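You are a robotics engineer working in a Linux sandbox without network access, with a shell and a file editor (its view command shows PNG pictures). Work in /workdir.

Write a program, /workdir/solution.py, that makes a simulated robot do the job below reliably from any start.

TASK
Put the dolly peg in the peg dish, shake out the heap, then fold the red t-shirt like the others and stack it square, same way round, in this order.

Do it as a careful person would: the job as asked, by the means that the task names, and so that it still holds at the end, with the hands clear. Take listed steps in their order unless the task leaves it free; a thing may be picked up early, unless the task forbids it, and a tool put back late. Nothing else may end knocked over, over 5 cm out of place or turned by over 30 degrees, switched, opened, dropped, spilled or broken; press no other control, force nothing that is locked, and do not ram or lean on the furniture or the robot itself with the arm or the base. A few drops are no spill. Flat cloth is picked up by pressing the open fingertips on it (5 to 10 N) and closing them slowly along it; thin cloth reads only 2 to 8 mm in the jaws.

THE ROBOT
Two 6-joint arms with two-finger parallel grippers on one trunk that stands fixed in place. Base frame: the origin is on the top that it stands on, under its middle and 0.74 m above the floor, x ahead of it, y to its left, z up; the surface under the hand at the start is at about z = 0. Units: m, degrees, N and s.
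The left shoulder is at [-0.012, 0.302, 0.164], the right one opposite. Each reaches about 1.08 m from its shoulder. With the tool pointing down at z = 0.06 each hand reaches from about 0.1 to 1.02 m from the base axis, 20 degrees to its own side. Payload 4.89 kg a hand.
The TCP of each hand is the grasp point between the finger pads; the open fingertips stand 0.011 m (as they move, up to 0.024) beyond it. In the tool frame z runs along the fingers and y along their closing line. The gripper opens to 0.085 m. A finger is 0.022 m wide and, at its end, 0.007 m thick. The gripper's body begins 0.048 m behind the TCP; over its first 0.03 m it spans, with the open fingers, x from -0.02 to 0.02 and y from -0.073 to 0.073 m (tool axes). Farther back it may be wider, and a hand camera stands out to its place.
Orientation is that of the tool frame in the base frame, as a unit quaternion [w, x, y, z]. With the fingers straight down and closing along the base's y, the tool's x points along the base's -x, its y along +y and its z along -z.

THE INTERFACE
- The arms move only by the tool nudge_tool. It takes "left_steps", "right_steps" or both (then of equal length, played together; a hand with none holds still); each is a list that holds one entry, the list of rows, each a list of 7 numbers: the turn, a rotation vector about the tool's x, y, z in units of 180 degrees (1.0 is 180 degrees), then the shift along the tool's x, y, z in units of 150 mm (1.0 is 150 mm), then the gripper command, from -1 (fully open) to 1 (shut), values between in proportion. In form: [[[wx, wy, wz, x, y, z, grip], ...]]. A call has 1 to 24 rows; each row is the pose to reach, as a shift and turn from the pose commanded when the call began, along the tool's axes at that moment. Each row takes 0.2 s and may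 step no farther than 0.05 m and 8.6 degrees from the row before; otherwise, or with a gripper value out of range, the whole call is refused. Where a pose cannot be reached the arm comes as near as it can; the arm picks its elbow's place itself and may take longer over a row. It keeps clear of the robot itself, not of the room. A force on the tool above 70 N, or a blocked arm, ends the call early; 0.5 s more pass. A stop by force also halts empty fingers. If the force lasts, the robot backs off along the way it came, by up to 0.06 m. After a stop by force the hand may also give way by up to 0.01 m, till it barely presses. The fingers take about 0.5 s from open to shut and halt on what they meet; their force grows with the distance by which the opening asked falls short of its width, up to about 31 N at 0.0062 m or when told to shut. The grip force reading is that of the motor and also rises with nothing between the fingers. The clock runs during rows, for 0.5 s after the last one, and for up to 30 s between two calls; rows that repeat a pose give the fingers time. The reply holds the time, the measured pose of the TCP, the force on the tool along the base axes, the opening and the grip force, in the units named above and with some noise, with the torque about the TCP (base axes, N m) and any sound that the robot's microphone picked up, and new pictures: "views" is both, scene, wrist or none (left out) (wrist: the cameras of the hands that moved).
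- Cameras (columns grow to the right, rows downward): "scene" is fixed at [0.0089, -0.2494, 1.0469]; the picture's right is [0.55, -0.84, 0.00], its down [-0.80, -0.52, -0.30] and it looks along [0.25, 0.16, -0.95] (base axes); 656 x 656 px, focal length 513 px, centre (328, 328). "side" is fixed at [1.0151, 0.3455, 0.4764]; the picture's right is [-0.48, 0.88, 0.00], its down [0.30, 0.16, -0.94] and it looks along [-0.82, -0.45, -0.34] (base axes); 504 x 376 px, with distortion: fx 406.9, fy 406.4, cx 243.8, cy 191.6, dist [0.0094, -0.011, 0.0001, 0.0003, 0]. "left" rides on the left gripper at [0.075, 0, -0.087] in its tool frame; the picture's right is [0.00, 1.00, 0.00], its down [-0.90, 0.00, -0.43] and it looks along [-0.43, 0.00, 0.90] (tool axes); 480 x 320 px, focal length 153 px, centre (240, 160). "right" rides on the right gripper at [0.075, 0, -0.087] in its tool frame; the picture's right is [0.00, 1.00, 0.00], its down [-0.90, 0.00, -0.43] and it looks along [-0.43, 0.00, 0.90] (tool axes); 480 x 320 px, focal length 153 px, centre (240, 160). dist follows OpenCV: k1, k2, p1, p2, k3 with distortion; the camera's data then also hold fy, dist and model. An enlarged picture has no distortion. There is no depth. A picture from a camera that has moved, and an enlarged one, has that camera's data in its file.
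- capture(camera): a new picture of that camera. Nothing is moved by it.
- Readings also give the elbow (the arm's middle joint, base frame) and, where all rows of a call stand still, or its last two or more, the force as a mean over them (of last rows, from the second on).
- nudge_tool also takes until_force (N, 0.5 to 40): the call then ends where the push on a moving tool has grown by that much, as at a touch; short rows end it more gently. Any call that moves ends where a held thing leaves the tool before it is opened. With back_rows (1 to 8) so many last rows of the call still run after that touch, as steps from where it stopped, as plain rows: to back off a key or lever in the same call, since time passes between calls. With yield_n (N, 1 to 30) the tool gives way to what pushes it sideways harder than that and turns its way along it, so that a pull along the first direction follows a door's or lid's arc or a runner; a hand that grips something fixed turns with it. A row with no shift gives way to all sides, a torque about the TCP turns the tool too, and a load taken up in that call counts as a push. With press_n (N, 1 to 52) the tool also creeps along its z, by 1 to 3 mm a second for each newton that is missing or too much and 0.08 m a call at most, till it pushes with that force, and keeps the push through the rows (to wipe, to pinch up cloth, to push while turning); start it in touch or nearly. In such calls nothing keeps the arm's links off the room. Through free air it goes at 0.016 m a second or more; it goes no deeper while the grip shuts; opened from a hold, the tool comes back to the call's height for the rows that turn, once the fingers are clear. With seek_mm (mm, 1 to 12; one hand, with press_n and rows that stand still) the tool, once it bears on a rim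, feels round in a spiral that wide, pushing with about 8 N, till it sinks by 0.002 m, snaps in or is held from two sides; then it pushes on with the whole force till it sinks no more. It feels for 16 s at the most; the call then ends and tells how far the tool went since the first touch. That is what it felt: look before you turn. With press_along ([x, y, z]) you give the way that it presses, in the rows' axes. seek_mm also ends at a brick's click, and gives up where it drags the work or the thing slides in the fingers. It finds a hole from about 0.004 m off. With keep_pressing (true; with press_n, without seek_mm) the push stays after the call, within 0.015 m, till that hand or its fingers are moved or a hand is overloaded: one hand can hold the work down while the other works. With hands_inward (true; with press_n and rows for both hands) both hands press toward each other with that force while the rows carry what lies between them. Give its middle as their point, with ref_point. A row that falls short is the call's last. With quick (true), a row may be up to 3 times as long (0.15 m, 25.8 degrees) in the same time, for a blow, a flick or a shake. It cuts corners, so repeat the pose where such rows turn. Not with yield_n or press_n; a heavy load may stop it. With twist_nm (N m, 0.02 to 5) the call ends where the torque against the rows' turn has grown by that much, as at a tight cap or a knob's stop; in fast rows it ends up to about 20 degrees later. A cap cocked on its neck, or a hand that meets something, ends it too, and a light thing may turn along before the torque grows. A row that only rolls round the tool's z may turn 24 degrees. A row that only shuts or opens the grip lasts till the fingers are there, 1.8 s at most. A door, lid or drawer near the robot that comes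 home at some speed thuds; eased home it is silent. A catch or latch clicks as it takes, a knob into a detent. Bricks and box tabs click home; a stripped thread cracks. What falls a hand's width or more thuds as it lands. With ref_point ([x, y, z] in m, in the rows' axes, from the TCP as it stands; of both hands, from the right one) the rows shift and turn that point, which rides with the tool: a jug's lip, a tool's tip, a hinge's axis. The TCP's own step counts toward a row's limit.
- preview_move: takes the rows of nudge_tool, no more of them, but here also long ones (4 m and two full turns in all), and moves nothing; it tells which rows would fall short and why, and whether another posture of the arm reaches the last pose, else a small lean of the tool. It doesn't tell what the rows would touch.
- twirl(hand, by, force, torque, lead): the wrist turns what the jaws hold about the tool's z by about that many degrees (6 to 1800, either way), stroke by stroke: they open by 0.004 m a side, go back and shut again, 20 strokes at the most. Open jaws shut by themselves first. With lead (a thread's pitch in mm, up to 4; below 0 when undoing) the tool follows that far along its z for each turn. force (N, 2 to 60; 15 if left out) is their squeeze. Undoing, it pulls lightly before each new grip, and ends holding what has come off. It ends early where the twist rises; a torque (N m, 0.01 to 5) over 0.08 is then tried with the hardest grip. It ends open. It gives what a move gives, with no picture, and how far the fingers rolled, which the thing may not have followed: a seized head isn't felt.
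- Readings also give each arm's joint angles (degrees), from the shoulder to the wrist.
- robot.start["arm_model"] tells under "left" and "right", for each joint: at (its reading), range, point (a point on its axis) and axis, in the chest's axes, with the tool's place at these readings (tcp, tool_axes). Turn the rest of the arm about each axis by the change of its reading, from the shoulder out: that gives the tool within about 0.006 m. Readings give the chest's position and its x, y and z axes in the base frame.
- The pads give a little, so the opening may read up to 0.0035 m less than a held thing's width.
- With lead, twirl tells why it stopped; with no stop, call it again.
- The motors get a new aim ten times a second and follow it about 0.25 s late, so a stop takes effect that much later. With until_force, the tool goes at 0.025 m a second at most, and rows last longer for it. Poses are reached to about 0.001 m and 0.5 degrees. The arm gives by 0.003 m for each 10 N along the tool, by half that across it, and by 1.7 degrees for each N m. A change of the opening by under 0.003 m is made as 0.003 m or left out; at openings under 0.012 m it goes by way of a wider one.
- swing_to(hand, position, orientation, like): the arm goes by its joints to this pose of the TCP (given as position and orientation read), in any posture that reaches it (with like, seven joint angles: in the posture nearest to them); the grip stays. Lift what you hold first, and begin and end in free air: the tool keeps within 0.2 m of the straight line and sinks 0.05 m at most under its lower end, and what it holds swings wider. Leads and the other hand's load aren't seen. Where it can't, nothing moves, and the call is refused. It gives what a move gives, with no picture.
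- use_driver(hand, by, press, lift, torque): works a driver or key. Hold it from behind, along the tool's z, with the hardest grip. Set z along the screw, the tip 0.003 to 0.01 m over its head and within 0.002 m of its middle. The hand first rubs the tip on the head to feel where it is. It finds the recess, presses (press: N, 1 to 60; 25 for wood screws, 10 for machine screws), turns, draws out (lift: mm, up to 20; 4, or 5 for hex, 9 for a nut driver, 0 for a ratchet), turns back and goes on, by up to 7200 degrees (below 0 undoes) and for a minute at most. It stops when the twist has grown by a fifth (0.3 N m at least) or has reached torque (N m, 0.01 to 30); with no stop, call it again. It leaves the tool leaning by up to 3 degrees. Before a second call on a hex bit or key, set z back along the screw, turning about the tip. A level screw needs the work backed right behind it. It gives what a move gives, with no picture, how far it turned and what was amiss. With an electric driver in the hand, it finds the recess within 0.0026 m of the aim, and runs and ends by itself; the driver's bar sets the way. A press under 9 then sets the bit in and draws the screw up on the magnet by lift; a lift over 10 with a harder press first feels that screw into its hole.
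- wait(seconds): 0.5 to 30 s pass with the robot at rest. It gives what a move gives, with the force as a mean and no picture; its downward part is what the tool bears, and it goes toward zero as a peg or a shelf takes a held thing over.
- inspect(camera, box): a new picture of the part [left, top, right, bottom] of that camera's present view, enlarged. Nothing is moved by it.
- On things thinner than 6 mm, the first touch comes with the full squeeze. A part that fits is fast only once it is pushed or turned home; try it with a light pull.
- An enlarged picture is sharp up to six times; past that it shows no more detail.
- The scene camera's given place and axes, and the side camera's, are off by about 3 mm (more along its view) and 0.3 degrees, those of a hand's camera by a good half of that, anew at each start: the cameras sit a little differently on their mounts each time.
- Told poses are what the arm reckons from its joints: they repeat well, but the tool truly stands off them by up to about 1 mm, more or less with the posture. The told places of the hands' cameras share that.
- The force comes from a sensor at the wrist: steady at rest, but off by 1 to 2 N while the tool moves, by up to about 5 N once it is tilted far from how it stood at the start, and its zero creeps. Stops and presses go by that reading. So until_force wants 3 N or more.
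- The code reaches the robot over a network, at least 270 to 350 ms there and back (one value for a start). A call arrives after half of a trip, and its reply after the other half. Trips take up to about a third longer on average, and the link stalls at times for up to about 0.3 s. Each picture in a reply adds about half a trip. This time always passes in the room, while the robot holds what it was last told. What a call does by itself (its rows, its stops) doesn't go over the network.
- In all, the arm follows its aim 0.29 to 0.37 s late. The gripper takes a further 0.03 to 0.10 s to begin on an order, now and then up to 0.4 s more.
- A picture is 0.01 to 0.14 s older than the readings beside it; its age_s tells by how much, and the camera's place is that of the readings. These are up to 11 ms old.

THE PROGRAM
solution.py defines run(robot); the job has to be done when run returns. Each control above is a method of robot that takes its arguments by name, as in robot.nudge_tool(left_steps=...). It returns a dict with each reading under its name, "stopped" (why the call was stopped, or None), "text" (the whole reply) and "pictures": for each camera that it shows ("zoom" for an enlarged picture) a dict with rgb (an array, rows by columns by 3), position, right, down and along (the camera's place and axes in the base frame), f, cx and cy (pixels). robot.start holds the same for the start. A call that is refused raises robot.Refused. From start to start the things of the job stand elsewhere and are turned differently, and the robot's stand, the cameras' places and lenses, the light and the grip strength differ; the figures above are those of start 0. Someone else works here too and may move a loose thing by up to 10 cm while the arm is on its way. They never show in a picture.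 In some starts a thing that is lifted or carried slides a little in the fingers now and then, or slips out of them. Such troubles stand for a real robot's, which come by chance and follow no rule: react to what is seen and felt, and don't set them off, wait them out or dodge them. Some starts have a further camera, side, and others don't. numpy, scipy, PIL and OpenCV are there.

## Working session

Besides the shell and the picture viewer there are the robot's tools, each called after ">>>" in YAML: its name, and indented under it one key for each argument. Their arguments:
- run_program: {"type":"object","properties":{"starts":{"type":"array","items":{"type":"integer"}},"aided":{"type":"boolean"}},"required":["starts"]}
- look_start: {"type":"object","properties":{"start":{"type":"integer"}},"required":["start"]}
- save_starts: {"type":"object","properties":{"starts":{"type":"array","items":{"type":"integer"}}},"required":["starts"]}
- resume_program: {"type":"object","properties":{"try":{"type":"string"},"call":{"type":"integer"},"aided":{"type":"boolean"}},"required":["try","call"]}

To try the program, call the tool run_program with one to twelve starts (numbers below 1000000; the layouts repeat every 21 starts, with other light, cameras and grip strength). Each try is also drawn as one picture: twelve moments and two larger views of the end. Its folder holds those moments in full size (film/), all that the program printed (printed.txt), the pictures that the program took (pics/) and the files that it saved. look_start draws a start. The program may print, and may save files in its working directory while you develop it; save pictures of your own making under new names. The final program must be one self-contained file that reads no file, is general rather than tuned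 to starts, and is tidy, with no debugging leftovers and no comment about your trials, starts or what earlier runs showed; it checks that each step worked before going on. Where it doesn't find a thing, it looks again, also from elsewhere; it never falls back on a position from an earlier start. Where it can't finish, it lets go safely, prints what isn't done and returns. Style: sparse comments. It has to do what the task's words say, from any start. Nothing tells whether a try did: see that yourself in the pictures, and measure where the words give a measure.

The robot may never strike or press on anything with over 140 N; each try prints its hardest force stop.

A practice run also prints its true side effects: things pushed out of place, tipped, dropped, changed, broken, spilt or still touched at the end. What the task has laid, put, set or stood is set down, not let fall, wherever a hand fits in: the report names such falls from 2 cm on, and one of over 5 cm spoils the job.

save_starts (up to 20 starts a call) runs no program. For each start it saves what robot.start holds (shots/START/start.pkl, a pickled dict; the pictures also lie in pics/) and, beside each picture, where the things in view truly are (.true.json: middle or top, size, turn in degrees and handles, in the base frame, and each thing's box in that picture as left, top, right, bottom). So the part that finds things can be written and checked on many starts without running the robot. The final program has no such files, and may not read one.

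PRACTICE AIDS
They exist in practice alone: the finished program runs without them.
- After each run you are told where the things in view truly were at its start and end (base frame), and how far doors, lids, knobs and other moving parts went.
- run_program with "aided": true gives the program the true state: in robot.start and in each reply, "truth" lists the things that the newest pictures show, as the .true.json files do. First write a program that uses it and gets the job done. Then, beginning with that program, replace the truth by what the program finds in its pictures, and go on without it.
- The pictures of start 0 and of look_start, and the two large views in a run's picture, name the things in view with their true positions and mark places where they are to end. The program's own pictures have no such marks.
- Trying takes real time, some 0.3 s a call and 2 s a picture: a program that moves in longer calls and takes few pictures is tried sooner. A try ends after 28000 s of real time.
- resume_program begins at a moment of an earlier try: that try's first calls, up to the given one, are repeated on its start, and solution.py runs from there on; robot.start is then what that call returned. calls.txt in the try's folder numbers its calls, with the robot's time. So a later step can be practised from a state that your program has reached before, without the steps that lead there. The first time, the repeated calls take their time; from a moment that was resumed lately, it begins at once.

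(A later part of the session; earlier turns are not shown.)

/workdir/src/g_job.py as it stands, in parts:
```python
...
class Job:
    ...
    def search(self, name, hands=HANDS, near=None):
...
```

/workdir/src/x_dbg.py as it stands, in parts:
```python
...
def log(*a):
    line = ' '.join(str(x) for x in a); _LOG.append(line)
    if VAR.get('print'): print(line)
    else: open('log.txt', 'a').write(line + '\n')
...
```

View /workdir/v/a.jpg

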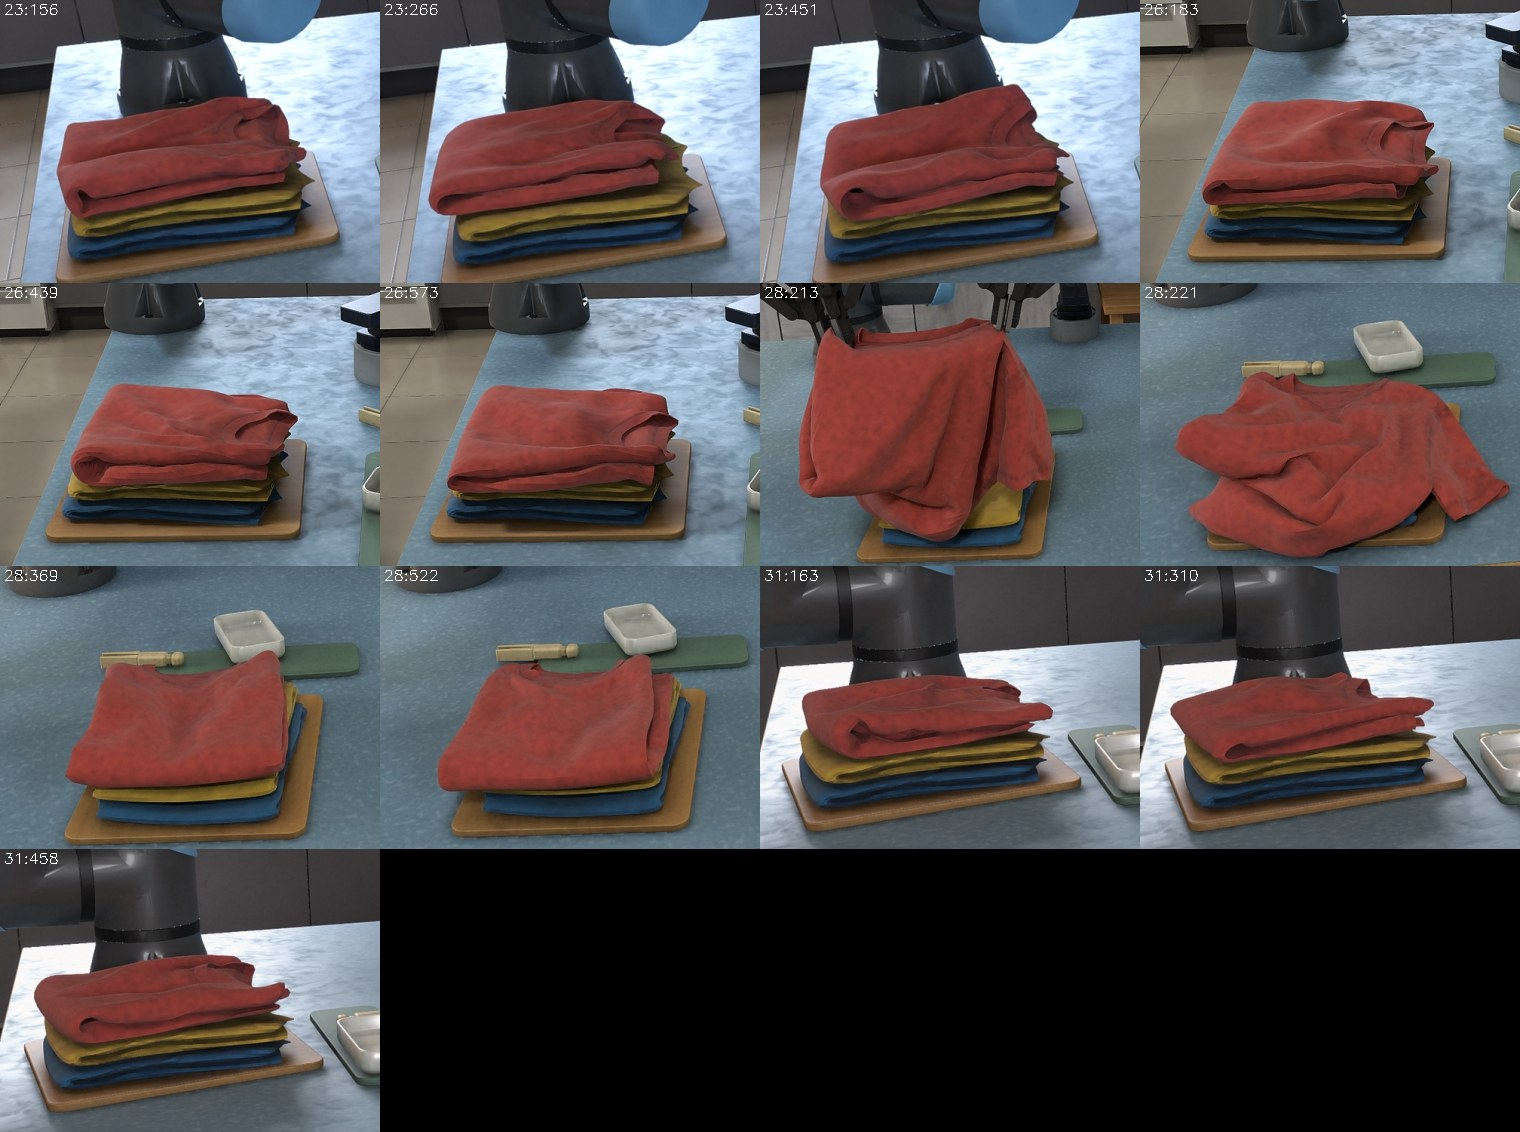

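```bash
cd /workdir && for s in 22 23 25 26 28 30 31 34 35 36; do echo "== $s"; grep -A3 -E "^stack" runs/019_start$s/log.txt | grep -E "pinched|DROP" | sed 's/   pinched//' | cut -c1-210; done; grep -h "see" runs/019_start23/log.txt | tail -3
```

```text
== 22
 {'left': ([0.568, 0.379, 0.008], [-111.0, -15.0, -6.0], 0.0076, 14.7), 'right': ([0.444, 0.423, 0.013], [-111.0, 1.0, 32.0], 0.0043, 5.1)}
 {'left': ([0.245, 0.193, 0.012], [38.0, -21.0, -20.0], 0.004, 10.0), 'right': ([0.326, 0.082, 0.005], [38.0, -6.0, 8.0], 0.0084, 11.6)}
 {'left': ([0.233, 0.143, 0.007], [41.0, 2.0, -1.0], 0.0065, 8.4), 'right': ([0.325, 0.032, 0.007], [41.0, -7.0, 8.0], 0.0067, 12.3)}
== 23
 {'left': ([0.415, 0.058, 0.008], [66.0, 20.0, -4.0], 0.0064, 10.7), 'right': ([0.53, 0.01, 0.007], [66.0, -9.0, 4.0], 0.006, 11.0)}
 {'left': ([0.43, 0.063, 0.005], [65.0, 20.0, -4.0], 0.002, 4.8), 'right': ([0.546, 0.011, 0.005], [65.0, -9.0, 4.0], 0.0072, 12.1)}
 {'left': ([0.493, 0.333, 0.006], [-34.0, -6.0, -8.0], 0.0068, 13.4), 'right': ([0.417, 0.223, 0.008], [-34.0, 6.0, 8.0], 0.008, 11.6)}
== 25
 {'left': ([0.336, 0.09, 0.007], [47.0, 7.0, -7.0], 0.0092, 14.6), 'right': ([0.43, 0.004, 0.006], [47.0, -7.0, 7.0], 0.0079, 15.8)}
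 {'left': ([0.34, 0.128, 0.006], [46.0, 9.0, -14.0], 0.0088, 10.6), 'right': ([0.424, 0.047, 0.006], [46.0, -7.0, 7.0], 0.0103, 14.0)}
 {'left': ([0.325, 0.112, 0.006], [45.0, 7.0, -7.0], 0.0088, 13.0), 'right': ([0.409, 0.03, 0.007], [45.0, -13.0, 17.0], 0.0084, 13.2)}
== 26
 {'left': ([0.508, 0.571, 0.006], [-25.0, -4.0, -9.0], 0.0074, 16.1), 'right': ([0.456, 0.447, 0.006], [-25.0, 5.0, 11.0], 0.007, 12.6)}
 {'left': ([0.525, 0.57, 0.006], [-19.0, -3.0, -9.0], 0.0066, 12.4), 'right': ([0.487, 0.437, 0.006], [-19.0, 5.0, 12.0], 0.0066, 11.7)}
 {'left': ([0.526, 0.579, 0.005], [-26.0, -4.0, -9.0], 0.0082, 16.5), 'right': ([0.463, 0.448, 0.006], [-26.0, 6.0, 12.0], 0.0074, 10.5)}
== 28
 {'left': ([0.197, 0.18, 0.011], [41.0, -2.0, 7.0], 0.0019, -0.2), 'right': ([0.3, 0.062, 0.007], [41.0, -7.0, 8.0], 0.0081, 3.5)}
 {'left': ([0.402, 0.374, 0.006], [-22.0, -4.0, -9.0], 0.0076, 13.3), 'right': ([0.352, 0.257, 0.006], [-22.0, 4.0, 9.0], 0.0089, 11.4)}
 {'left': ([0.208, 0.19, 0.008], [39.0, 14.0, 17.0], 0.0041, 6.2), 'right': ([0.3, 0.075, 0.005], [39.0, -6.0, 8.0], 0.0111, 12.2)}
== 30
 {'left': ([0.364, 0.097, 0.006], [51.0, 8.0, -6.0], 0.0084, 11.7), 'right': ([0.464, 0.016, 0.007], [51.0, -8.0, 6.0], 0.0087, 14.2)}
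 {'left': ([0.349, 0.139, 0.007], [39.0, 6.0, -8.0], 0.0059, 12.0), 'right': ([0.438, 0.029, 0.006], [39.0, -6.0, 8.0], 0.0081, 11.4)}
 {'left': ([0.333, 0.137, 0.006], [41.0, 7.0, -7.0], 0.0076, 11.8), 'right': ([0.413, 0.044, 0.007], [41.0, -18.0, 7.0], 0.0056, 11.2)}
== 31
 {'left': ([0.34, 0.124, 0.007], [44.0, 7.0, -7.0], 0.0096, 13.5), 'right': ([0.419, 0.041, 0.005], [44.0, -12.0, 17.0], 0.007, 9.2)}
 {'left': ([0.341, 0.085, 0.005], [49.0, 8.0, -7.0], 0.0125, 13.3), 'right': ([0.432, 0.005, 0.006], [49.0, -19.0, 7.0], 0.009, 10.5)}
 {'left': ([0.325, 0.128, 0.006], [42.0, 7.0, -7.0], 0.009, 13.5), 'right': ([0.413, 0.031, 0.006], [42.0, -7.0, 7.0], 0.008, 12.3)}
== 34
 {'left': ([0.285, 0.181, 0.009], [44.0, -10.0, -16.0], 0.0068, 9.9), 'right': ([0.38, 0.086, 0.007], [44.0, -7.0, 7.0], 0.0068, 12.6)}
 {'left': ([0.305, 0.136, 0.006], [48.0, 7.0, -7.0], 0.0084, 11.3), 'right': ([0.403, 0.05, 0.006], [48.0, -7.0, 7.0], 0.0072, 13.7)}
 {'left': ([0.299, 0.153, 0.009], [45.0, -6.0, -19.0], 0.0087, 10.7), 'right': ([0.389, 0.064, 0.006], [45.0, -7.0, 7.0], 0.0076, 11.9)}
== 35
 {'left': ([0.326, 0.121, 0.007], [43.0, 7.0, -7.0], 0.0081, 14.0), 'right': ([0.42, 0.023, 0.006], [43.0, -7.0, 7.0], 0.0076, 13.3)}
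 {'left': ([0.334, 0.102, 0.007], [47.0, 7.0, -7.0], 0.0089, 12.6), 'right': ([0.432, 0.012, 0.007], [47.0, -7.0, 7.0], 0.0081, 14.2)}
 {'left': ([0.341, 0.101, 0.008], [43.0, 7.0, -7.0], 0.0105, 12.5), 'right': ([0.428, 0.012, 0.005], [43.0, -7.0, 7.0], 0.0084, 11.9)}
== 36
 {'left': ([0.336, 0.1, 0.006], [49.0, 8.0, -7.0], 0.0073, 13.6), 'right': ([0.435, 0.013, 0.007], [49.0, -8.0, 7.0], 0.0075, 10.5)}
 {'left': ([0.639, 0.307, 0.005], [-146.0, 6.0, -8.0], 0.0068, 11.2), 'right': ([0.709, 0.202, 0.006], [34.0, -5.0, 9.0], 0.0073, 10.8)}
 {'left': ([0.338, 0.066, 0.006], [58.0, 8.0, -5.0], 0.0075, 12.1), 'right': ([0.45, -0.006, 0.006], [58.0, -8.0, 5.0], 0.0075, 13.2)}
see 1131 [  0.595   0.186 149.273   0.439   0.182] 0.073 [(0.5, 0.039)]
see 1158 [  0.5     0.246 147.692   0.206   0.183] 0.035 [(0.26, 0.054)]
see 1194 [  0.288  -0.2   140.118   0.215   0.194] 0.037 [(0.27, 0.096)]
```

```bash
cd /workdir && sed -n 1,400p runs/019_start21/log.txt | grep -v "score\|costs" | cut -c1-230
```

```text
   pile [0.115 0.189] 174 [0.218 0.179 0.916 0.017 0.059]
handedness [55. 58. 69. 73. 39. 45. 91. 97.]
VARIANT {'sleeves': 1, 'lean': 20, 'sidelean': 30, 'out': 0.025, 'depth': 0.007}
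see 31 [ 0.308 -0.464  7.523  0.209  0.189] 0.029 [(0.2, 0.103)]
   fit 1.54 flat 3.85 fault 0.205 [  0.28  -0.54 353.54 270.21  -0.  ]
trail right [ 0.394 -0.431] [ 0.51 -0.51] [0.58 0.02]
   pinched {'right': ([0.395, -0.431, 0.003], [-15.0, 0.0, 0.0], 0.0069, 6.9)}
see 64 [ 0.537 -0.153 78.344  0.406  0.155] 0.047 [(0.33, 0.05)]
   fit 0.49 flat 1.96 fault 0.116 [  0.61  -0.19 264.72  90.    -0.  ]
trail right [ 0.514 -0.339] [ 0.51 -0.51] [0.58 0.02]
   pinched {'right': ([0.515, -0.34, 0.005], [78.0, 0.0, 0.0], 0.0039, 7.8)}
see 95 [ 0.538 -0.153 78.297  0.401  0.149] 0.044 [(0.32, 0.06)]
   fit 0.56 flat 2.14 fault 0.121 [  0.63  -0.19 263.02  90.24  -0.  ]
trail right [ 0.501 -0.334] [ 0.51 -0.51] [0.58 0.02]
   pinched {'right': ([0.502, -0.334, 0.004], [86.0, 0.0, 0.0], 0.0048, 6.2)}
see 128 [ 0.537 -0.148 87.106  0.49   0.15 ] 0.047 [(0.35, 0.04)]
   fit 0.59 flat 1.98 fault 0.116 [  0.46  -0.17 271.01 270.03  -0.  ]
trail right [ 0.592 -0.264] [ 0.51 -0.51] [0.58 0.02]
   pinched {'right': ([0.593, -0.265, 0.003], [-34.0, 0.0, 0.0], 0.0048, 7.5)}
see 166 [ 0.576 -0.176 81.298  0.416  0.216] 0.056 [(0.4, 0.049)]
   fit 0.34 flat 1.48 fault 0.156 [  0.66  -0.19 271.96  89.98  -0.  ]
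trail right [ 0.571 -0.37 ] [ 0.51 -0.51] [0.58 0.02]
   pinched {'right': ([0.572, -0.37, 0.002], [-75.0, 0.0, 0.0], 0.0039, 7.1)}
see 200 [ 0.536 -0.186 96.573  0.435  0.173] 0.044 [(0.31, 0.053)]
   fit 0.61 flat 2.17 fault 0.178 [  0.65  -0.22 254.97  89.99  -0.  ]
ends [5, 1, 85, 46]
lay [ 0.56 -0.18] 87 0.412 -> [ 0.36 -0.29] 202.5 -1 112
   pinched {'left': ([0.572, 0.024, 0.002], [-124.0, 0.0, 0.0], 0.0048, 8.2), 'right': ([0.55, -0.387, 0.004], [-99.0, 0.0, 0.0], 0.0051, 7.2)}
   DROPPED [0.0045, 0.0]
see 241 [ 0.567  0.041 66.742  0.225  0.16 ] 0.027 [(0.18, 0.093)]
   fit 1.59 flat 4.19 fault 0.197 [  0.63  -0.02 241.39  90.    -0.  ]
trail right [0.642 0.102] [ 0.51 -0.51] [0.58 0.02]
   pinched {'right': ([0.643, 0.102, 0.003], [18.0, 0.0, 0.0], 0.0063, 6.5)}
see 282 [ 0.559 -0.171 61.601  0.405  0.212] 0.055 [(0.39, 0.046)]
   fit 0.41 flat 1.53 fault 0.088 [  0.45  -0.16 354.52 165.93   0.01]
ends [5, 1, 82, 45]
lay [ 0.56 -0.17] 85 0.407 -> [ 0.36 -0.29] 202.5 -1 112
   pinched {'left': ([0.574, 0.032, 0.003], [-113.0, 0.0, 0.0], 0.0048, 6.4), 'right': ([0.541, -0.372, 0.002], [-98.0, 0.0, 0.0], 0.0045, 5.9)}
   DROPPED [0.0, 0.0039]
see 319 [ 0.585 -0.368 31.979  0.243  0.19 ] 0.03 [(0.22, 0.081)]
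   fit 1.33 flat 3.62 fault 0.166 [  0.64  -0.44  27.82 269.52  -0.  ]
trail right [ 0.721 -0.384] [ 0.51 -0.51] [0.58 0.02]
   pinched {'right': ([0.723, -0.385, -0.0], [-6.0, 0.0, 0.0], 0.0039, 7.3)}
see 355 [ 0.536 -0.199 77.027  0.494  0.163] 0.049 [(0.36, 0.047)]
   fit 0.50 flat 1.83 fault 0.132 [  0.45  -0.23 247.84 270.2   -0.  ]
trail right [ 0.587 -0.267] [ 0.51 -0.51] [0.58 0.02]
   pinched {'right': ([0.59, -0.266, 0.009], [-11.0, 0.0, 0.0], 0.0051, 6.8)}
   STOP stopped in row 4 (right hand): the held thing left the tool; the commanded pose is now the measured one [] {'right': ([0.51, -0.51, 0.59, -38.7, 0.0, 0.0, 0.0], [0.57, -0.26, 0.12, -10.44, 0.34, -0.03, 0.0])} gap 0.373
   DROPPED [0.0348, 0.0]
see 376 [ 0.537 -0.202 76.251  0.489  0.162] 0.05 [(0.36, 0.045)]
   fit 0.51 flat 1.82 fault 0.150 [  0.44  -0.24 260.34 270.05  -0.  ]
trail right [0.584 0.023] [ 0.51 -0.51] [0.58 0.02]
   pinched {'right': ([0.585, 0.024, -0.0], [53.0, 0.0, 0.0], 0.0045, 6.2)}
see 412 [ 0.529 -0.216 69.241  0.502  0.152] 0.049 [(0.36, 0.038)]
   fit 0.50 flat 1.87 fault 0.115 [ 0.45 -0.2  66.74 90.05 -0.  ]
ends [5, 2, 41, 11]
lay [ 0.5 -0.2] 70 0.47 -> [ 0.36 -0.29] 202.5 -1 112
   pinched {'left': ([0.574, 0.02, 0.0], [-121.0, 0.0, 0.0], 0.0039, 7.9), 'right': ([0.419, -0.424, 0.002], [-123.0, 0.0, 0.0], 0.0045, 9.7)}
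   stretched 0.515
see 452 [  0.479  -0.24  111.724   0.531   0.316] 0.1 [(0.7, 0.019)]
   fit 0.05 flat 0.45 fault 0.094 [  0.41  -0.26 346.66 218.58   0.07]
shoulder [29, 23, 140, 95]
lay [ 0.57 -0.3 ] 78 0.253 -> [ 0.32 -0.27] 217.5 -1 128
   pinched {'left': ([0.595, -0.177, 0.002], [-84.0, 0.0, 0.0], 0.0036, 8.6), 'right': ([0.544, -0.424, 0.002], [-127.0, 0.0, 0.0], 0.0039, 7.5)}
see 486 [  0.467  -0.189 126.414   0.43    0.414] 0.129 [(0.89, 0.03)]
   fit 0.08 flat 0.11 fault 0.024 [  0.45  -0.17 224.62 171.14   0.21]
   neckline 0.023
REACH [0.248 0.185] face -1 lays 0
   beyonds [0.025 0.02 ]
facing -1 [(55, 1), (97, 1), (157, -1), (42, -1)] 38
lay [ 0.32 -0.27] 128 0.29 -> [ 0.32 -0.27] 217.5 -1 128
   pinched {'left': ([0.234, -0.156, 0.002], [-77.0, 0.0, 0.0], 0.0039, 6.7), 'right': ([0.412, -0.384, 0.002], [-22.0, 0.0, 0.0], 0.0036, 6.2)}
see 517 [ 0.436 -0.16  39.648  0.43   0.418] 0.134 [(0.92, 0.039)]
   fit 0.05 flat 0.07 fault 0.011 [  0.43  -0.17 221.78  73.87   0.21]
   neckline 0.027
REACH [0.2   0.218] face -1 lays 1
   beyonds [0.025 0.025]
facing -1 [(55, 1), (98, 1), (158, -1), (42, -1)] 38
lay [ 0.32 -0.28] 130 0.297 -> [ 0.32 -0.27] 217.5 -1 128
   pinched {'left': ([0.222, -0.163, 0.002], [-72.0, 0.0, 0.0], 0.0048, 7.2), 'right': ([0.416, -0.388, 0.002], [-14.0, 0.0, 0.0], 0.0024, 6.4)}
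see 548 [ 0.438 -0.173 38.471  0.436  0.412] 0.138 [(0.93, 0.036)]
   fit 0.05 flat 0.06 fault 0.008 [  0.43  -0.18 219.9   67.15   0.22]
   neckline 0.027
REACH [0.209 0.203] face -1 lays 2
   beyonds [0.025 0.025]
facing -1 [(57, 1), (100, 1), (159, -1), (43, -1)] 38
lay [ 0.31 -0.28] 128 0.298 -> [ 0.32 -0.27] 217.5 -1 128
   pinched {'left': ([0.22, -0.158, 0.002], [-77.0, 0.0, 0.0], 0.0036, 5.8), 'right': ([0.402, -0.393, 0.002], [-21.0, 0.0, 0.0], 0.0027, 5.9)}
```

```bash
cd /workdir && ls runs/019_start21; awk '$2>200 && $2<245' runs/019_start21/calls.txt | cut -c1-260; grep -v "score\|costs" runs/019_start41/log.txt | cut -c1-260
```

```text
calls.txt
film
film.png
log.txt
pics
printed.txt
solution.py
state.pkl
70 204.0 s nudge_tool
71 208.6 s nudge_tool
72 210.8 s nudge_tool
73 212.7 s nudge_tool
74 221.0 s nudge_tool
75 226.0 s nudge_tool
76 228.6 s nudge_tool
77 231.3 s nudge_tool
78 234.0 s nudge_tool
79 236.1 s nudge_tool
80 238.4 s nudge_tool
81 238.7 s inspect
82 239.2 s inspect
83 241.3 s nudge_tool
84 241.7 s inspect
   pile [0.485 0.09 ] 139 [0.22  0.182 0.909 0.059 0.015]
handedness [ 40.  36.  13.   9. 208. 204.  17.  13.]
VARIANT {'sleeves': 1, 'lean': 35, 'sidelean': 30, 'out': 0.04, 'depth': 0.007}
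see 31 [  0.691   0.636 121.792   0.211   0.191] 0.029 [(0.2, 0.103)]
   fit 1.48 flat 3.75 fault 0.206 [  0.78   0.64 107.56 270.07  -0.  ]
trail left [0.597 0.679] [0.61 0.75] [0.68 0.22]
   pinched {'left': ([0.597, 0.678, 0.004], [-33.0, 0.0, 0.0], 0.0065, 7.0)}
see 68 [ 0.653  0.367 86.778  0.425  0.188] 0.058 [(0.4, 0.048)]
   fit 0.31 flat 1.42 fault 0.119 [  0.74   0.37  87.11 269.43   0.  ]
trail left [0.687 0.561] [0.61 0.75] [0.68 0.22]
   pinched {'left': ([0.687, 0.561, 0.003], [-103.0, 0.0, 0.0], 0.0053, 7.1)}
see 106 [ 0.632  0.393 88.189  0.435  0.171] 0.05 [(0.36, 0.044)]
   fit 0.45 flat 1.81 fault 0.118 [ 0.56  0.42 91.71 90.09 -0.  ]
ends [595, 579, 28, 60]
lay [0.64 0.39] 103 0.419 -> [0.67 0.47] 0.0 1 90
   pinched {'left': ([0.594, 0.596, 0.004], [102.0, 0.0, 0.0], 0.006, 6.9), 'right': ([0.686, 0.189, 0.002], [-55.0, 0.0, 0.0], 0.0055, 6.5)}
   DROPPED [0.0043, 0.0]
see 144 [0.419 0.59  8.701 0.195 0.183] 0.025 [(0.18, 0.093)]
   fit 1.78 flat 4.55 fault 0.216 [  0.46   0.52 199.86  90.03  -0.  ]
trail left [0.33  0.654] [0.61 0.75] [0.68 0.22]
   pinched {'left': ([0.331, 0.655, 0.001], [127.0, 0.0, 0.0], 0.0055, 4.9)}
see 179 [ 0.658  0.314 70.59   0.329  0.25 ] 0.053 [(0.37, 0.062)]
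   fit 0.51 flat 1.67 fault 0.106 [  0.81   0.31   5.63 347.85  -0.01]
trail left [0.799 0.4  ] [0.61 0.75] [0.68 0.22]
   pinched {'left': ([0.8, 0.4, 0.002], [4.0, 0.0, 0.0], 0.0048, 7.9)}
see 218 [  0.659   0.4   100.826   0.438   0.186] 0.059 [(0.41, 0.043)]
   fit 0.28 flat 1.38 fault 0.146 [  0.72   0.43  84.34 269.67  -0.  ]
ends [784, 881, 28, 59]
lay [0.67 0.4 ] 88 0.417 -> [0.67 0.47] 0.0 1 90
   pinched {'left': ([0.681, 0.611, 0.002], [74.0, 0.0, 0.0], 0.0041, 6.7), 'right': ([0.668, 0.195, 0.002], [91.0, 0.0, 0.0], 0.0048, 8.0)}
   stretched 0.478
see 255 [ 0.569  0.478 90.785  0.485  0.251] 0.076 [(0.54, 0.04)]
   fit 0.14 flat 0.85 fault 0.124 [  0.67   0.49 217.66 143.42   0.02]
trail left [0.686 0.252] [0.61 0.75] [0.68 0.22]
   pinched {'left': ([0.687, 0.252, 0.001], [101.0, 0.0, 0.0], 0.0029, 7.6)}
see 290 [ 0.638  0.447 88.136  0.478  0.175] 0.056 [(0.39, 0.046)]
   fit 0.32 flat 1.51 fault 0.115 [  0.72   0.44 273.6   89.89  -0.  ]
ends [634, 601, 29, 60]
lay [0.66 0.45] 94 0.448 -> [0.67 0.47] 0.0 1 90
   pinched {'left': ([0.646, 0.669, 0.002], [92.0, 0.0, 0.0], 0.0041, 7.4), 'right': ([0.678, 0.222, 0.0], [91.0, 1.0, 1.0], 0.0041, 6.0)}
   stretched 0.493
see 328 [ 0.575  0.452 86.489  0.478  0.261] 0.083 [(0.57, 0.042)]
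   fit 0.09 flat 0.73 fault 0.066 [  0.67   0.43 292.87  62.09   0.03]
hem [305, 285, 625, 637]
lay [0.59 0.61] 22 0.253 -> [0.4  0.51] 157.5 -1 68
   STOP stopped in row 3 (right hand): the arm was blocked (forearm on something outside); the commanded pose is now the measured one [] {'left': ([0.71, 0.66, 0.0, -32.94, 0.0, 0.0, 0.04], [0.71, 0.66, 0.02, -32.94, 0.0, 0.0, 0.04]), 'right': ([0.47, 0.54, 0.
   DROPPED [0.0353, 0.0355]
see 341 [ 0.575  0.451 85.552  0.476  0.265] 0.083 [(0.58, 0.042)]
   fit 0.09 flat 0.74 fault 0.068 [  0.68   0.43 292.97  61.92   0.02]
hem [238, 218, 625, 640]
lay [0.59 0.6 ] 23 0.244 -> [0.4  0.51] 157.5 -1 68
   pinched {'left': ([0.698, 0.648, 0.003], [-33.0, 0.0, 0.0], 0.0048, 7.2), 'right': ([0.469, 0.55, 0.009], [23.0, 19.0, 45.0], 0.0, 2.3)}
   DROPPED [0.0048, 0.0]
see 363 [ 0.575  0.454 85.057  0.47   0.27 ] 0.085 [(0.59, 0.041)]
   fit 0.08 flat 0.70 fault 0.061 [  0.67   0.44 293.55  60.46   0.03]
trail left [0.678 0.224] [0.61 0.75] [0.68 0.22]
   pinched {'left': ([0.678, 0.221, 0.001], [-52.0, 0.0, 0.0], 0.0036, 6.9)}
see 402 [ 0.639  0.435 97.506  0.474  0.175] 0.06 [(0.43, 0.039)]
   fit 0.28 flat 1.31 fault 0.104 [  0.72   0.48  97.43 270.12  -0.  ]
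ends [781, 879, 29, 60]
lay [0.67 0.44] 90 0.449 -> [0.67 0.47] 0.0 1 90
   pinched {'left': ([0.672, 0.663, 0.002], [65.0, 0.0, 0.0], 0.0048, 6.6), 'right': ([0.67, 0.218, 0.002], [102.0, 0.0, 0.0], 0.0053, 6.2)}
   DROPPED [0.0031, 0.0]
see 439 [0.377 0.61  7.87  0.191 0.161] 0.022 [(0.16, 0.105)]
   fit 2.13 flat 5.30 fault 0.235 [  0.41   0.71 162.09 269.99  -0.  ]
trail left [0.431 0.553] [0.61 0.75] [0.68 0.22]
   pinched {'left': ([0.43, 0.549, 0.017], [105.0, 0.0, 0.0], 0.0089, 6.6)}
see 473 [ 0.669  0.355 85.733  0.317  0.167] 0.033 [(0.24, 0.066)]
   fit 1.10 flat 3.18 fault 0.150 [  0.6    0.37 250.37 270.02  -0.  ]
trail left [0.683 0.498] [0.61 0.75] [0.68 0.22]
   pinched {'left': ([0.683, 0.495, 0.002], [106.0, 0.0, 0.0], 0.0031, 7.4)}
see 508 [  0.665   0.366 106.486   0.387   0.166] 0.039 [(0.28, 0.06)]
   fit 0.76 flat 2.53 fault 0.101 [  0.72   0.39  88.6  270.06  -0.  ]
trail left [0.593 0.531] [0.61 0.75] [0.68 0.22]
   pinched {'left': ([0.593, 0.528, 0.004], [84.0, 0.0, 0.0], 0.0065, 7.3)}
see 544 [ 0.627  0.376 91.245  0.416  0.165] 0.052 [(0.36, 0.044)]
   fit 0.39 flat 1.70 fault 0.128 [  0.55   0.38 106.88  89.76  -0.  ]
trail left [0.561 0.456] [0.61 0.75] [0.68 0.22]
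   pinched {'left': ([0.56, 0.453, 0.005], [6.0, 0.0, 0.0], 0.0041, 5.7)}
```

```bash
cd /workdir && cat > t19.py <<'EOF'
import glob,re
rows=[]
for f in sorted(glob.glob('runs/01[5-9]_start*/log.txt')):
    L=[l.rstrip() for l in open(f) if 'costs' not in l and 'score' not in l]
    for i,l in enumerate(L):
        if l.startswith('ends'):
            j=i+1
            while not L[j].startswith('lay'): j+=1
            w=float(re.search(r'\] -?\d+ ([\d.]+)',L[j]).group(1))
            blk=[]; k=j+1
            while k<len(L) and not L[k].startswith('see'): blk.append(L[k]); k+=1
            st=[float(b.split()[1]) for b in blk if 'stretched' in b]
            op=re.findall(r'\], (0\.\d+), ',' '.join(b for b in blk if 'pinched' in b))
            nxt=L[k+1][:28] if k+1<len(L) else ''
            rows.append((w,f[5:17],st,'DROP' if any('DROPPED' in b for b in blk) else '', 'STOP' if any('STOP' in b for b in blk) else '',op,nxt))
for r in sorted(rows): print(r[0],r[1],'+%.3f'%(r[2][0]-r[0]) if r[2] else '  -   ',*r[3:])
EOF
python3 t19.py
```

```text
0.407 019_start21/   -    DROP  ['0.0048', '0.0045']    fit 1.33 flat 3.62 fault 
0.412 019_start21/   -    DROP  ['0.0048', '0.0051']    fit 1.59 flat 4.19 fault 
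0.417 018_start0/l +0.067   ['0.0044', '0.0041']    fit 0.08 flat 0.70 fault 
0.417 019_start41/ +0.061   ['0.0041', '0.0048']    fit 0.14 flat 0.85 fault 
0.418 019_start26/ +0.076   ['0.0031', '0.0023']    fit 0.07 flat 0.55 fault 
0.419 019_start41/   -    DROP  ['0.006', '0.0055']    fit 1.78 flat 4.55 fault 
0.42 019_start34/ +0.057   ['0.0044', '0.0047']    fit 0.16 flat 0.94 fault 
0.421 019_start31/ +0.049   ['0.0067', '0.007']    fit 0.40 flat 1.43 fault 
0.427 015_start6/l +0.054   ['0.0046', '0.0056']    fit 0.57 flat 1.98 fault 
0.427 019_start26/ +0.032   ['0.0035', '0.0059']    fit 0.10 flat 0.81 fault 
0.427 019_start36/ +0.072   ['0.0047', '0.0039']    fit 0.12 flat 0.87 fault 
0.43 019_start35/ +0.052   ['0.0073', '0.0065']    fit 0.12 flat 0.88 fault 
0.431 015_start8/l +0.064   ['0.0039', '0.0039']    fit 0.10 flat 0.59 fault 
0.431 018_start5/l +-0.001  STOP ['0.0049', '0.0068']    fit 0.05 flat 0.31 fault 
0.431 019_start30/ +0.053   ['0.0048', '0.0048']    fit 0.09 flat 0.72 fault 
0.431 019_start35/ +0.049   ['0.0035', '0.0073']    fit 0.32 flat 1.29 fault 
0.432 015_start20/ +0.063   ['0.0052', '0.0056']    fit 0.04 flat 0.36 fault 
0.432 019_start36/ +0.050   ['0.0065', '0.0039']    fit 0.04 flat 0.49 fault 
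0.433 019_start25/ +0.054   ['0.0064', '0.0024']    fit 0.07 flat 0.52 fault 
0.433 019_start26/ +0.064   ['0.0043', '0.0051']    fit 0.15 flat 0.99 fault 
0.433 019_start28/ +0.080   ['0.0049', '0.0059']    fit 0.49 flat 1.59 fault 
0.434 018_start2/l +0.069   ['0.004', '0.002']    fit 0.07 flat 0.68 fault 
0.435 019_start23/ +0.056   ['0.0044', '0.004']    fit 0.07 flat 0.64 fault 
0.437 015_start20/ +0.078   ['0.0052', '0.0059']    fit 1.01 flat 2.81 fault 
0.439 019_start34/ +0.076   ['0.0036', '0.0044']    fit 0.06 flat 0.52 fault 
0.441 015_start12/ +0.062   ['0.0048', '0.0036']    fit 0.10 flat 0.89 fault 
0.441 018_start17/ +0.074   ['0.0032', '0.0056']    fit 0.09 flat 0.66 fault 
0.443 018_start20/ +0.044   ['0.0078', '0.0044']    fit 0.52 flat 1.62 fault 
0.444 019_start30/ +0.055   ['0.0036', '0.0028']    fit 0.09 flat 0.82 fault 
0.445 019_start28/ +0.070   ['0.0049', '0.0065']    fit 0.08 flat 0.57 fault 
0.445 019_start31/ +0.070   ['0.0064', '0.0048']    fit 0.07 flat 0.55 fault 
0.445 019_start34/ +0.055   ['0.004', '0.0044']    fit 0.06 flat 0.63 fault 
0.446 019_start22/ +0.045   ['0.0043', '0.0032']    fit 0.10 flat 0.30 fault 
0.446 019_start22/ +0.054   ['0.0048', '0.0048']    fit 0.10 flat 0.88 fault 
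0.446 019_start34/ +0.053   ['0.0065', '0.0036']    fit 0.11 flat 0.78 fault 
0.447 015_start14/ +0.046   ['0.0044', '0.004']    fit 0.06 flat 0.60 fault 
0.448 015_start1/l +0.067   ['0.0039', '0.0039']    fit 0.07 flat 0.50 fault 
0.448 019_start23/ +0.064   ['0.004', '0.0044']    fit 0.07 flat 0.48 fault 
0.448 019_start41/ +0.045   ['0.0041', '0.0041']    fit 0.09 flat 0.73 fault 
0.449 019_start26/ +0.028  STOP ['0.0027', '0.0043']    fit 0.09 flat 0.74 fault 
0.449 019_start34/ +0.058   ['0.004', '0.004']    fit 0.06 flat 0.47 fault 
0.449 019_start41/   -    DROP  ['0.0048', '0.0053']    fit 2.13 flat 5.30 fault 
0.45 019_start28/ +0.065   ['0.0049', '0.0043']    fit 0.04 flat 0.52 fault 
0.451 018_start8/l +0.064   ['0.0057', '0.0029']    fit 0.07 flat 0.50 fault 
0.452 019_start28/ +0.055   ['0.0059', '0.0067']    fit 0.08 flat 0.60 fault 
0.454 018_start3/l +0.046   ['0.0036', '0.0019']    fit 0.10 flat 0.26 fault 
0.454 019_start25/ +0.061   ['0.0068', '0.0055']    fit 0.06 flat 0.80 fault 
0.455 015_start2/l +0.060   ['0.0043', '0.0036']    fit 0.06 flat 0.57 fault 
0.456 019_start30/ +0.050   ['0.0039', '0.0048']    fit 0.11 flat 0.90 fault 
0.457 018_start12/ +0.051   ['0.006', '0.0044']    fit 0.04 flat 0.52 fault 
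0.458 019_start23/ +0.057   ['0.0044', '0.0044']    fit 0.06 flat 0.51 fault 
0.459 015_start3/l +0.056   ['0.0019', '0.0048']    fit 0.05 flat 0.51 fault 
0.459 018_start15/ +0.056   ['0.0032', '0.004']    fit 0.12 flat 0.75 fault 
0.459 019_start25/   -    DROP  ['0.0035', '0.0068']    fit 1.59 flat 4.02 fault 
0.461 019_start23/ +0.054   ['0.0048', '0.0024']    fit 0.07 flat 0.62 fault 
0.462 015_start5/l +0.053   ['0.0034', '0.0042']    fit 0.07 flat 0.55 fault 
0.462 015_start6/l +0.034   ['0.0032', '0.0049']    fit 0.54 flat 1.66 fault 
0.462 018_start6/l +0.053   ['0.0024', '0.0046']    fit 0.05 flat 0.64 fault 
0.464 019_start25/ +0.051   ['0.0048', '0.0068']    fit 0.06 flat 0.63 fault 
0.465 015_start6/l +0.038   ['0.0049', '0.0038']    fit 0.42 flat 1.46 fault 
0.466 019_start28/ +0.049   ['0.0043', '0.0057']    fit 0.09 flat 0.77 fault 
0.468 019_start25/ +0.047   ['0.0055', '0.0068']    fit 0.06 flat 0.59 fault 
0.47 019_start21/ +0.045   ['0.0039', '0.0045']    fit 0.05 flat 0.45 fault 
0.472 015_start5/l +0.043   ['0.0042', '0.0034']    fit 0.10 flat 0.86 fault 
0.472 018_start10/ +0.043   ['0.0048', '0.0027']    fit 0.06 flat 0.64 fault 
0.472 019_start26/ +0.043  STOP ['0.0043', '0.0039']    fit 0.04 flat 0.51 fault 
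0.472 019_start31/ +0.043   ['0.0051', '0.0016']    fit 0.04 flat 0.60 fault 
0.473 015_start0/l +0.042   ['0.0041', '0.0044']    fit 0.06 flat 0.55 fault 
0.473 015_start20/   -    DROP  ['0.0048', '0.0052']    fit 1.89 flat 4.82 fault 
0.473 019_start35/ +0.042   ['0.0032', '0.0081']    fit 0.05 flat 0.59 fault 
0.474 015_start17/ +0.041   ['0.0052', '0.0028']    fit 0.06 flat 0.62 fault 
0.474 015_start6/l +0.035   ['0.0038', '0.0032']    fit 0.49 flat 1.58 fault 
0.475 015_start12/ +0.040   ['0.0048', '0.0048']    fit 0.05 flat 0.52 fault 
0.475 015_start6/l +0.033   ['0.0046', '0.0028']    fit 0.53 flat 1.63 fault 
0.476 015_start10/ +0.039   ['0.006', '0.002']    fit 0.06 flat 0.63 fault 
0.476 019_start30/ +0.039   ['0.0039', '0.0039']    fit 0.08 flat 0.55 fault 
0.476 019_start35/ +0.039   ['0.0032', '0.0059']    fit 0.06 flat 0.56 fault 
0.478 019_start34/ +0.037   ['0.0044', '0.004']    fit 0.37 flat 1.33 fault 
0.478 019_start35/ +0.037   ['0.0035', '0.0035']    fit 0.06 flat 0.49 fault 
0.478 019_start36/ +0.037   ['0.0036', '0.0031']    fit 0.31 flat 1.29 fault 
0.479 018_start20/ +0.036   ['0.0048', '0.0033']    fit 0.07 flat 0.48 fault 
0.48 019_start28/ +0.035   ['0.0041', '0.0065']    fit 0.05 flat 0.34 fault 
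0.481 018_start1/l +0.034   ['0.0029', '0.0039']    fit 0.06 flat 0.55 fault 
0.481 019_start31/ +0.034   ['0.0045', '0.0045']    fit 0.05 flat 0.51 fault 
0.481 019_start35/ +0.034   ['0.0057', '0.0067']    fit 0.39 flat 1.49 fault 
0.483 019_start35/ +0.032   ['0.0051', '0.0032']    fit 0.07 flat 0.49 fault 
0.485 019_start22/ +0.030   ['0.0036', '0.0024']    fit 0.05 flat 0.57 fault 
0.488 019_start25/ +0.027   ['0.0064', '0.0029']    fit 0.05 flat 0.58 fault 
0.499 019_start36/ +0.016   ['0.0031', '0.0036']    fit 0.05 flat 0.58 fault 
0.504 019_start34/ +0.011   ['0.004', '0.004']    fit 0.06 flat 0.52 fault 
```

```bash
cd /workdir && grep -n -B4 -A2 -E "DROPPED \[0.04|70 N|over 70|force" runs/019_start{22,28,30}/log.txt | grep -v "costs\|score" | cut -c1-330 | head -90
```

```text
runs/019_start28/log.txt-115-   fit 0.28 flat 0.98 fault 0.121 [  0.7   -0.19 346.73  20.92   0.02]
runs/019_start28/log.txt-117-trail right [ 0.685 -0.342] [0.14 0.14] [0.67 0.21]
runs/019_start28/log.txt-118-   pinched {'right': ([0.685, -0.34, -0.001], [-50.0, 0.0, 0.0], 0.0, 6.4)}
runs/019_start28/log.txt:119:   DROPPED [0.04, 0.0]
runs/019_start28/log.txt-120-see 544 [ 0.596 -0.168 73.166  0.33   0.292] 0.069 [(0.38, 0.116)]
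runs/019_start28/log.txt-121-   fit 0.31 flat 1.04 fault 0.134 [  0.69  -0.2  342.41  18.47   0.02]
runs/019_start28/log.txt-123-trail right [ 0.65  -0.341] [0.14 0.14] [0.67 0.21]
runs/019_start28/log.txt-124-   pinched {'right': ([0.649, -0.339, -0.0], [-66.0, 0.0, 0.0], 0.0, 5.7)}
runs/019_start28/log.txt:125:   DROPPED [0.04, 0.0]
runs/019_start28/log.txt-126-see 564 [ 0.609 -0.163 76.573  0.318  0.29 ] 0.066 [(0.38, 0.103)]
runs/019_start28/log.txt-127-   fit 0.34 flat 1.14 fault 0.129 [  0.71  -0.17 354.97  20.46   0.02]
--
runs/019_start28/log.txt-285-   over -1 [0.06  0.07  0.122 0.135 0.131]
runs/019_start28/log.txt-286-   grip sleeve [0.319 0.229]
runs/019_start28/log.txt-287-   grip hem [0.019 0.157]
runs/019_start28/log.txt-288-fold -1 ['sleeve', 'hem'] 1
runs/019_start28/log.txt:289:   STOP stopped in row 2 (right hand): the force on the tool passed its limit at 70 N (the readings are from after the stop); the commanded pose is now the measured one [] {'left': ([0.63, 0.13, 0.0, 36.06, 0.0, 0.0, 0.04], [0.63, 0.14, 0.01, 36.06, 0.0, 0.0, 0.04]), 'right': ([0.35, 0.0, 0.0, 38.52,
runs/019_start28/log.txt-290-   DROPPED [0.0348, 0.0348]
runs/019_start28/log.txt-291-see 1278 [ 0.444  0.189 35.991  0.44   0.321] 0.11 [(0.74, 0.032)]
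```

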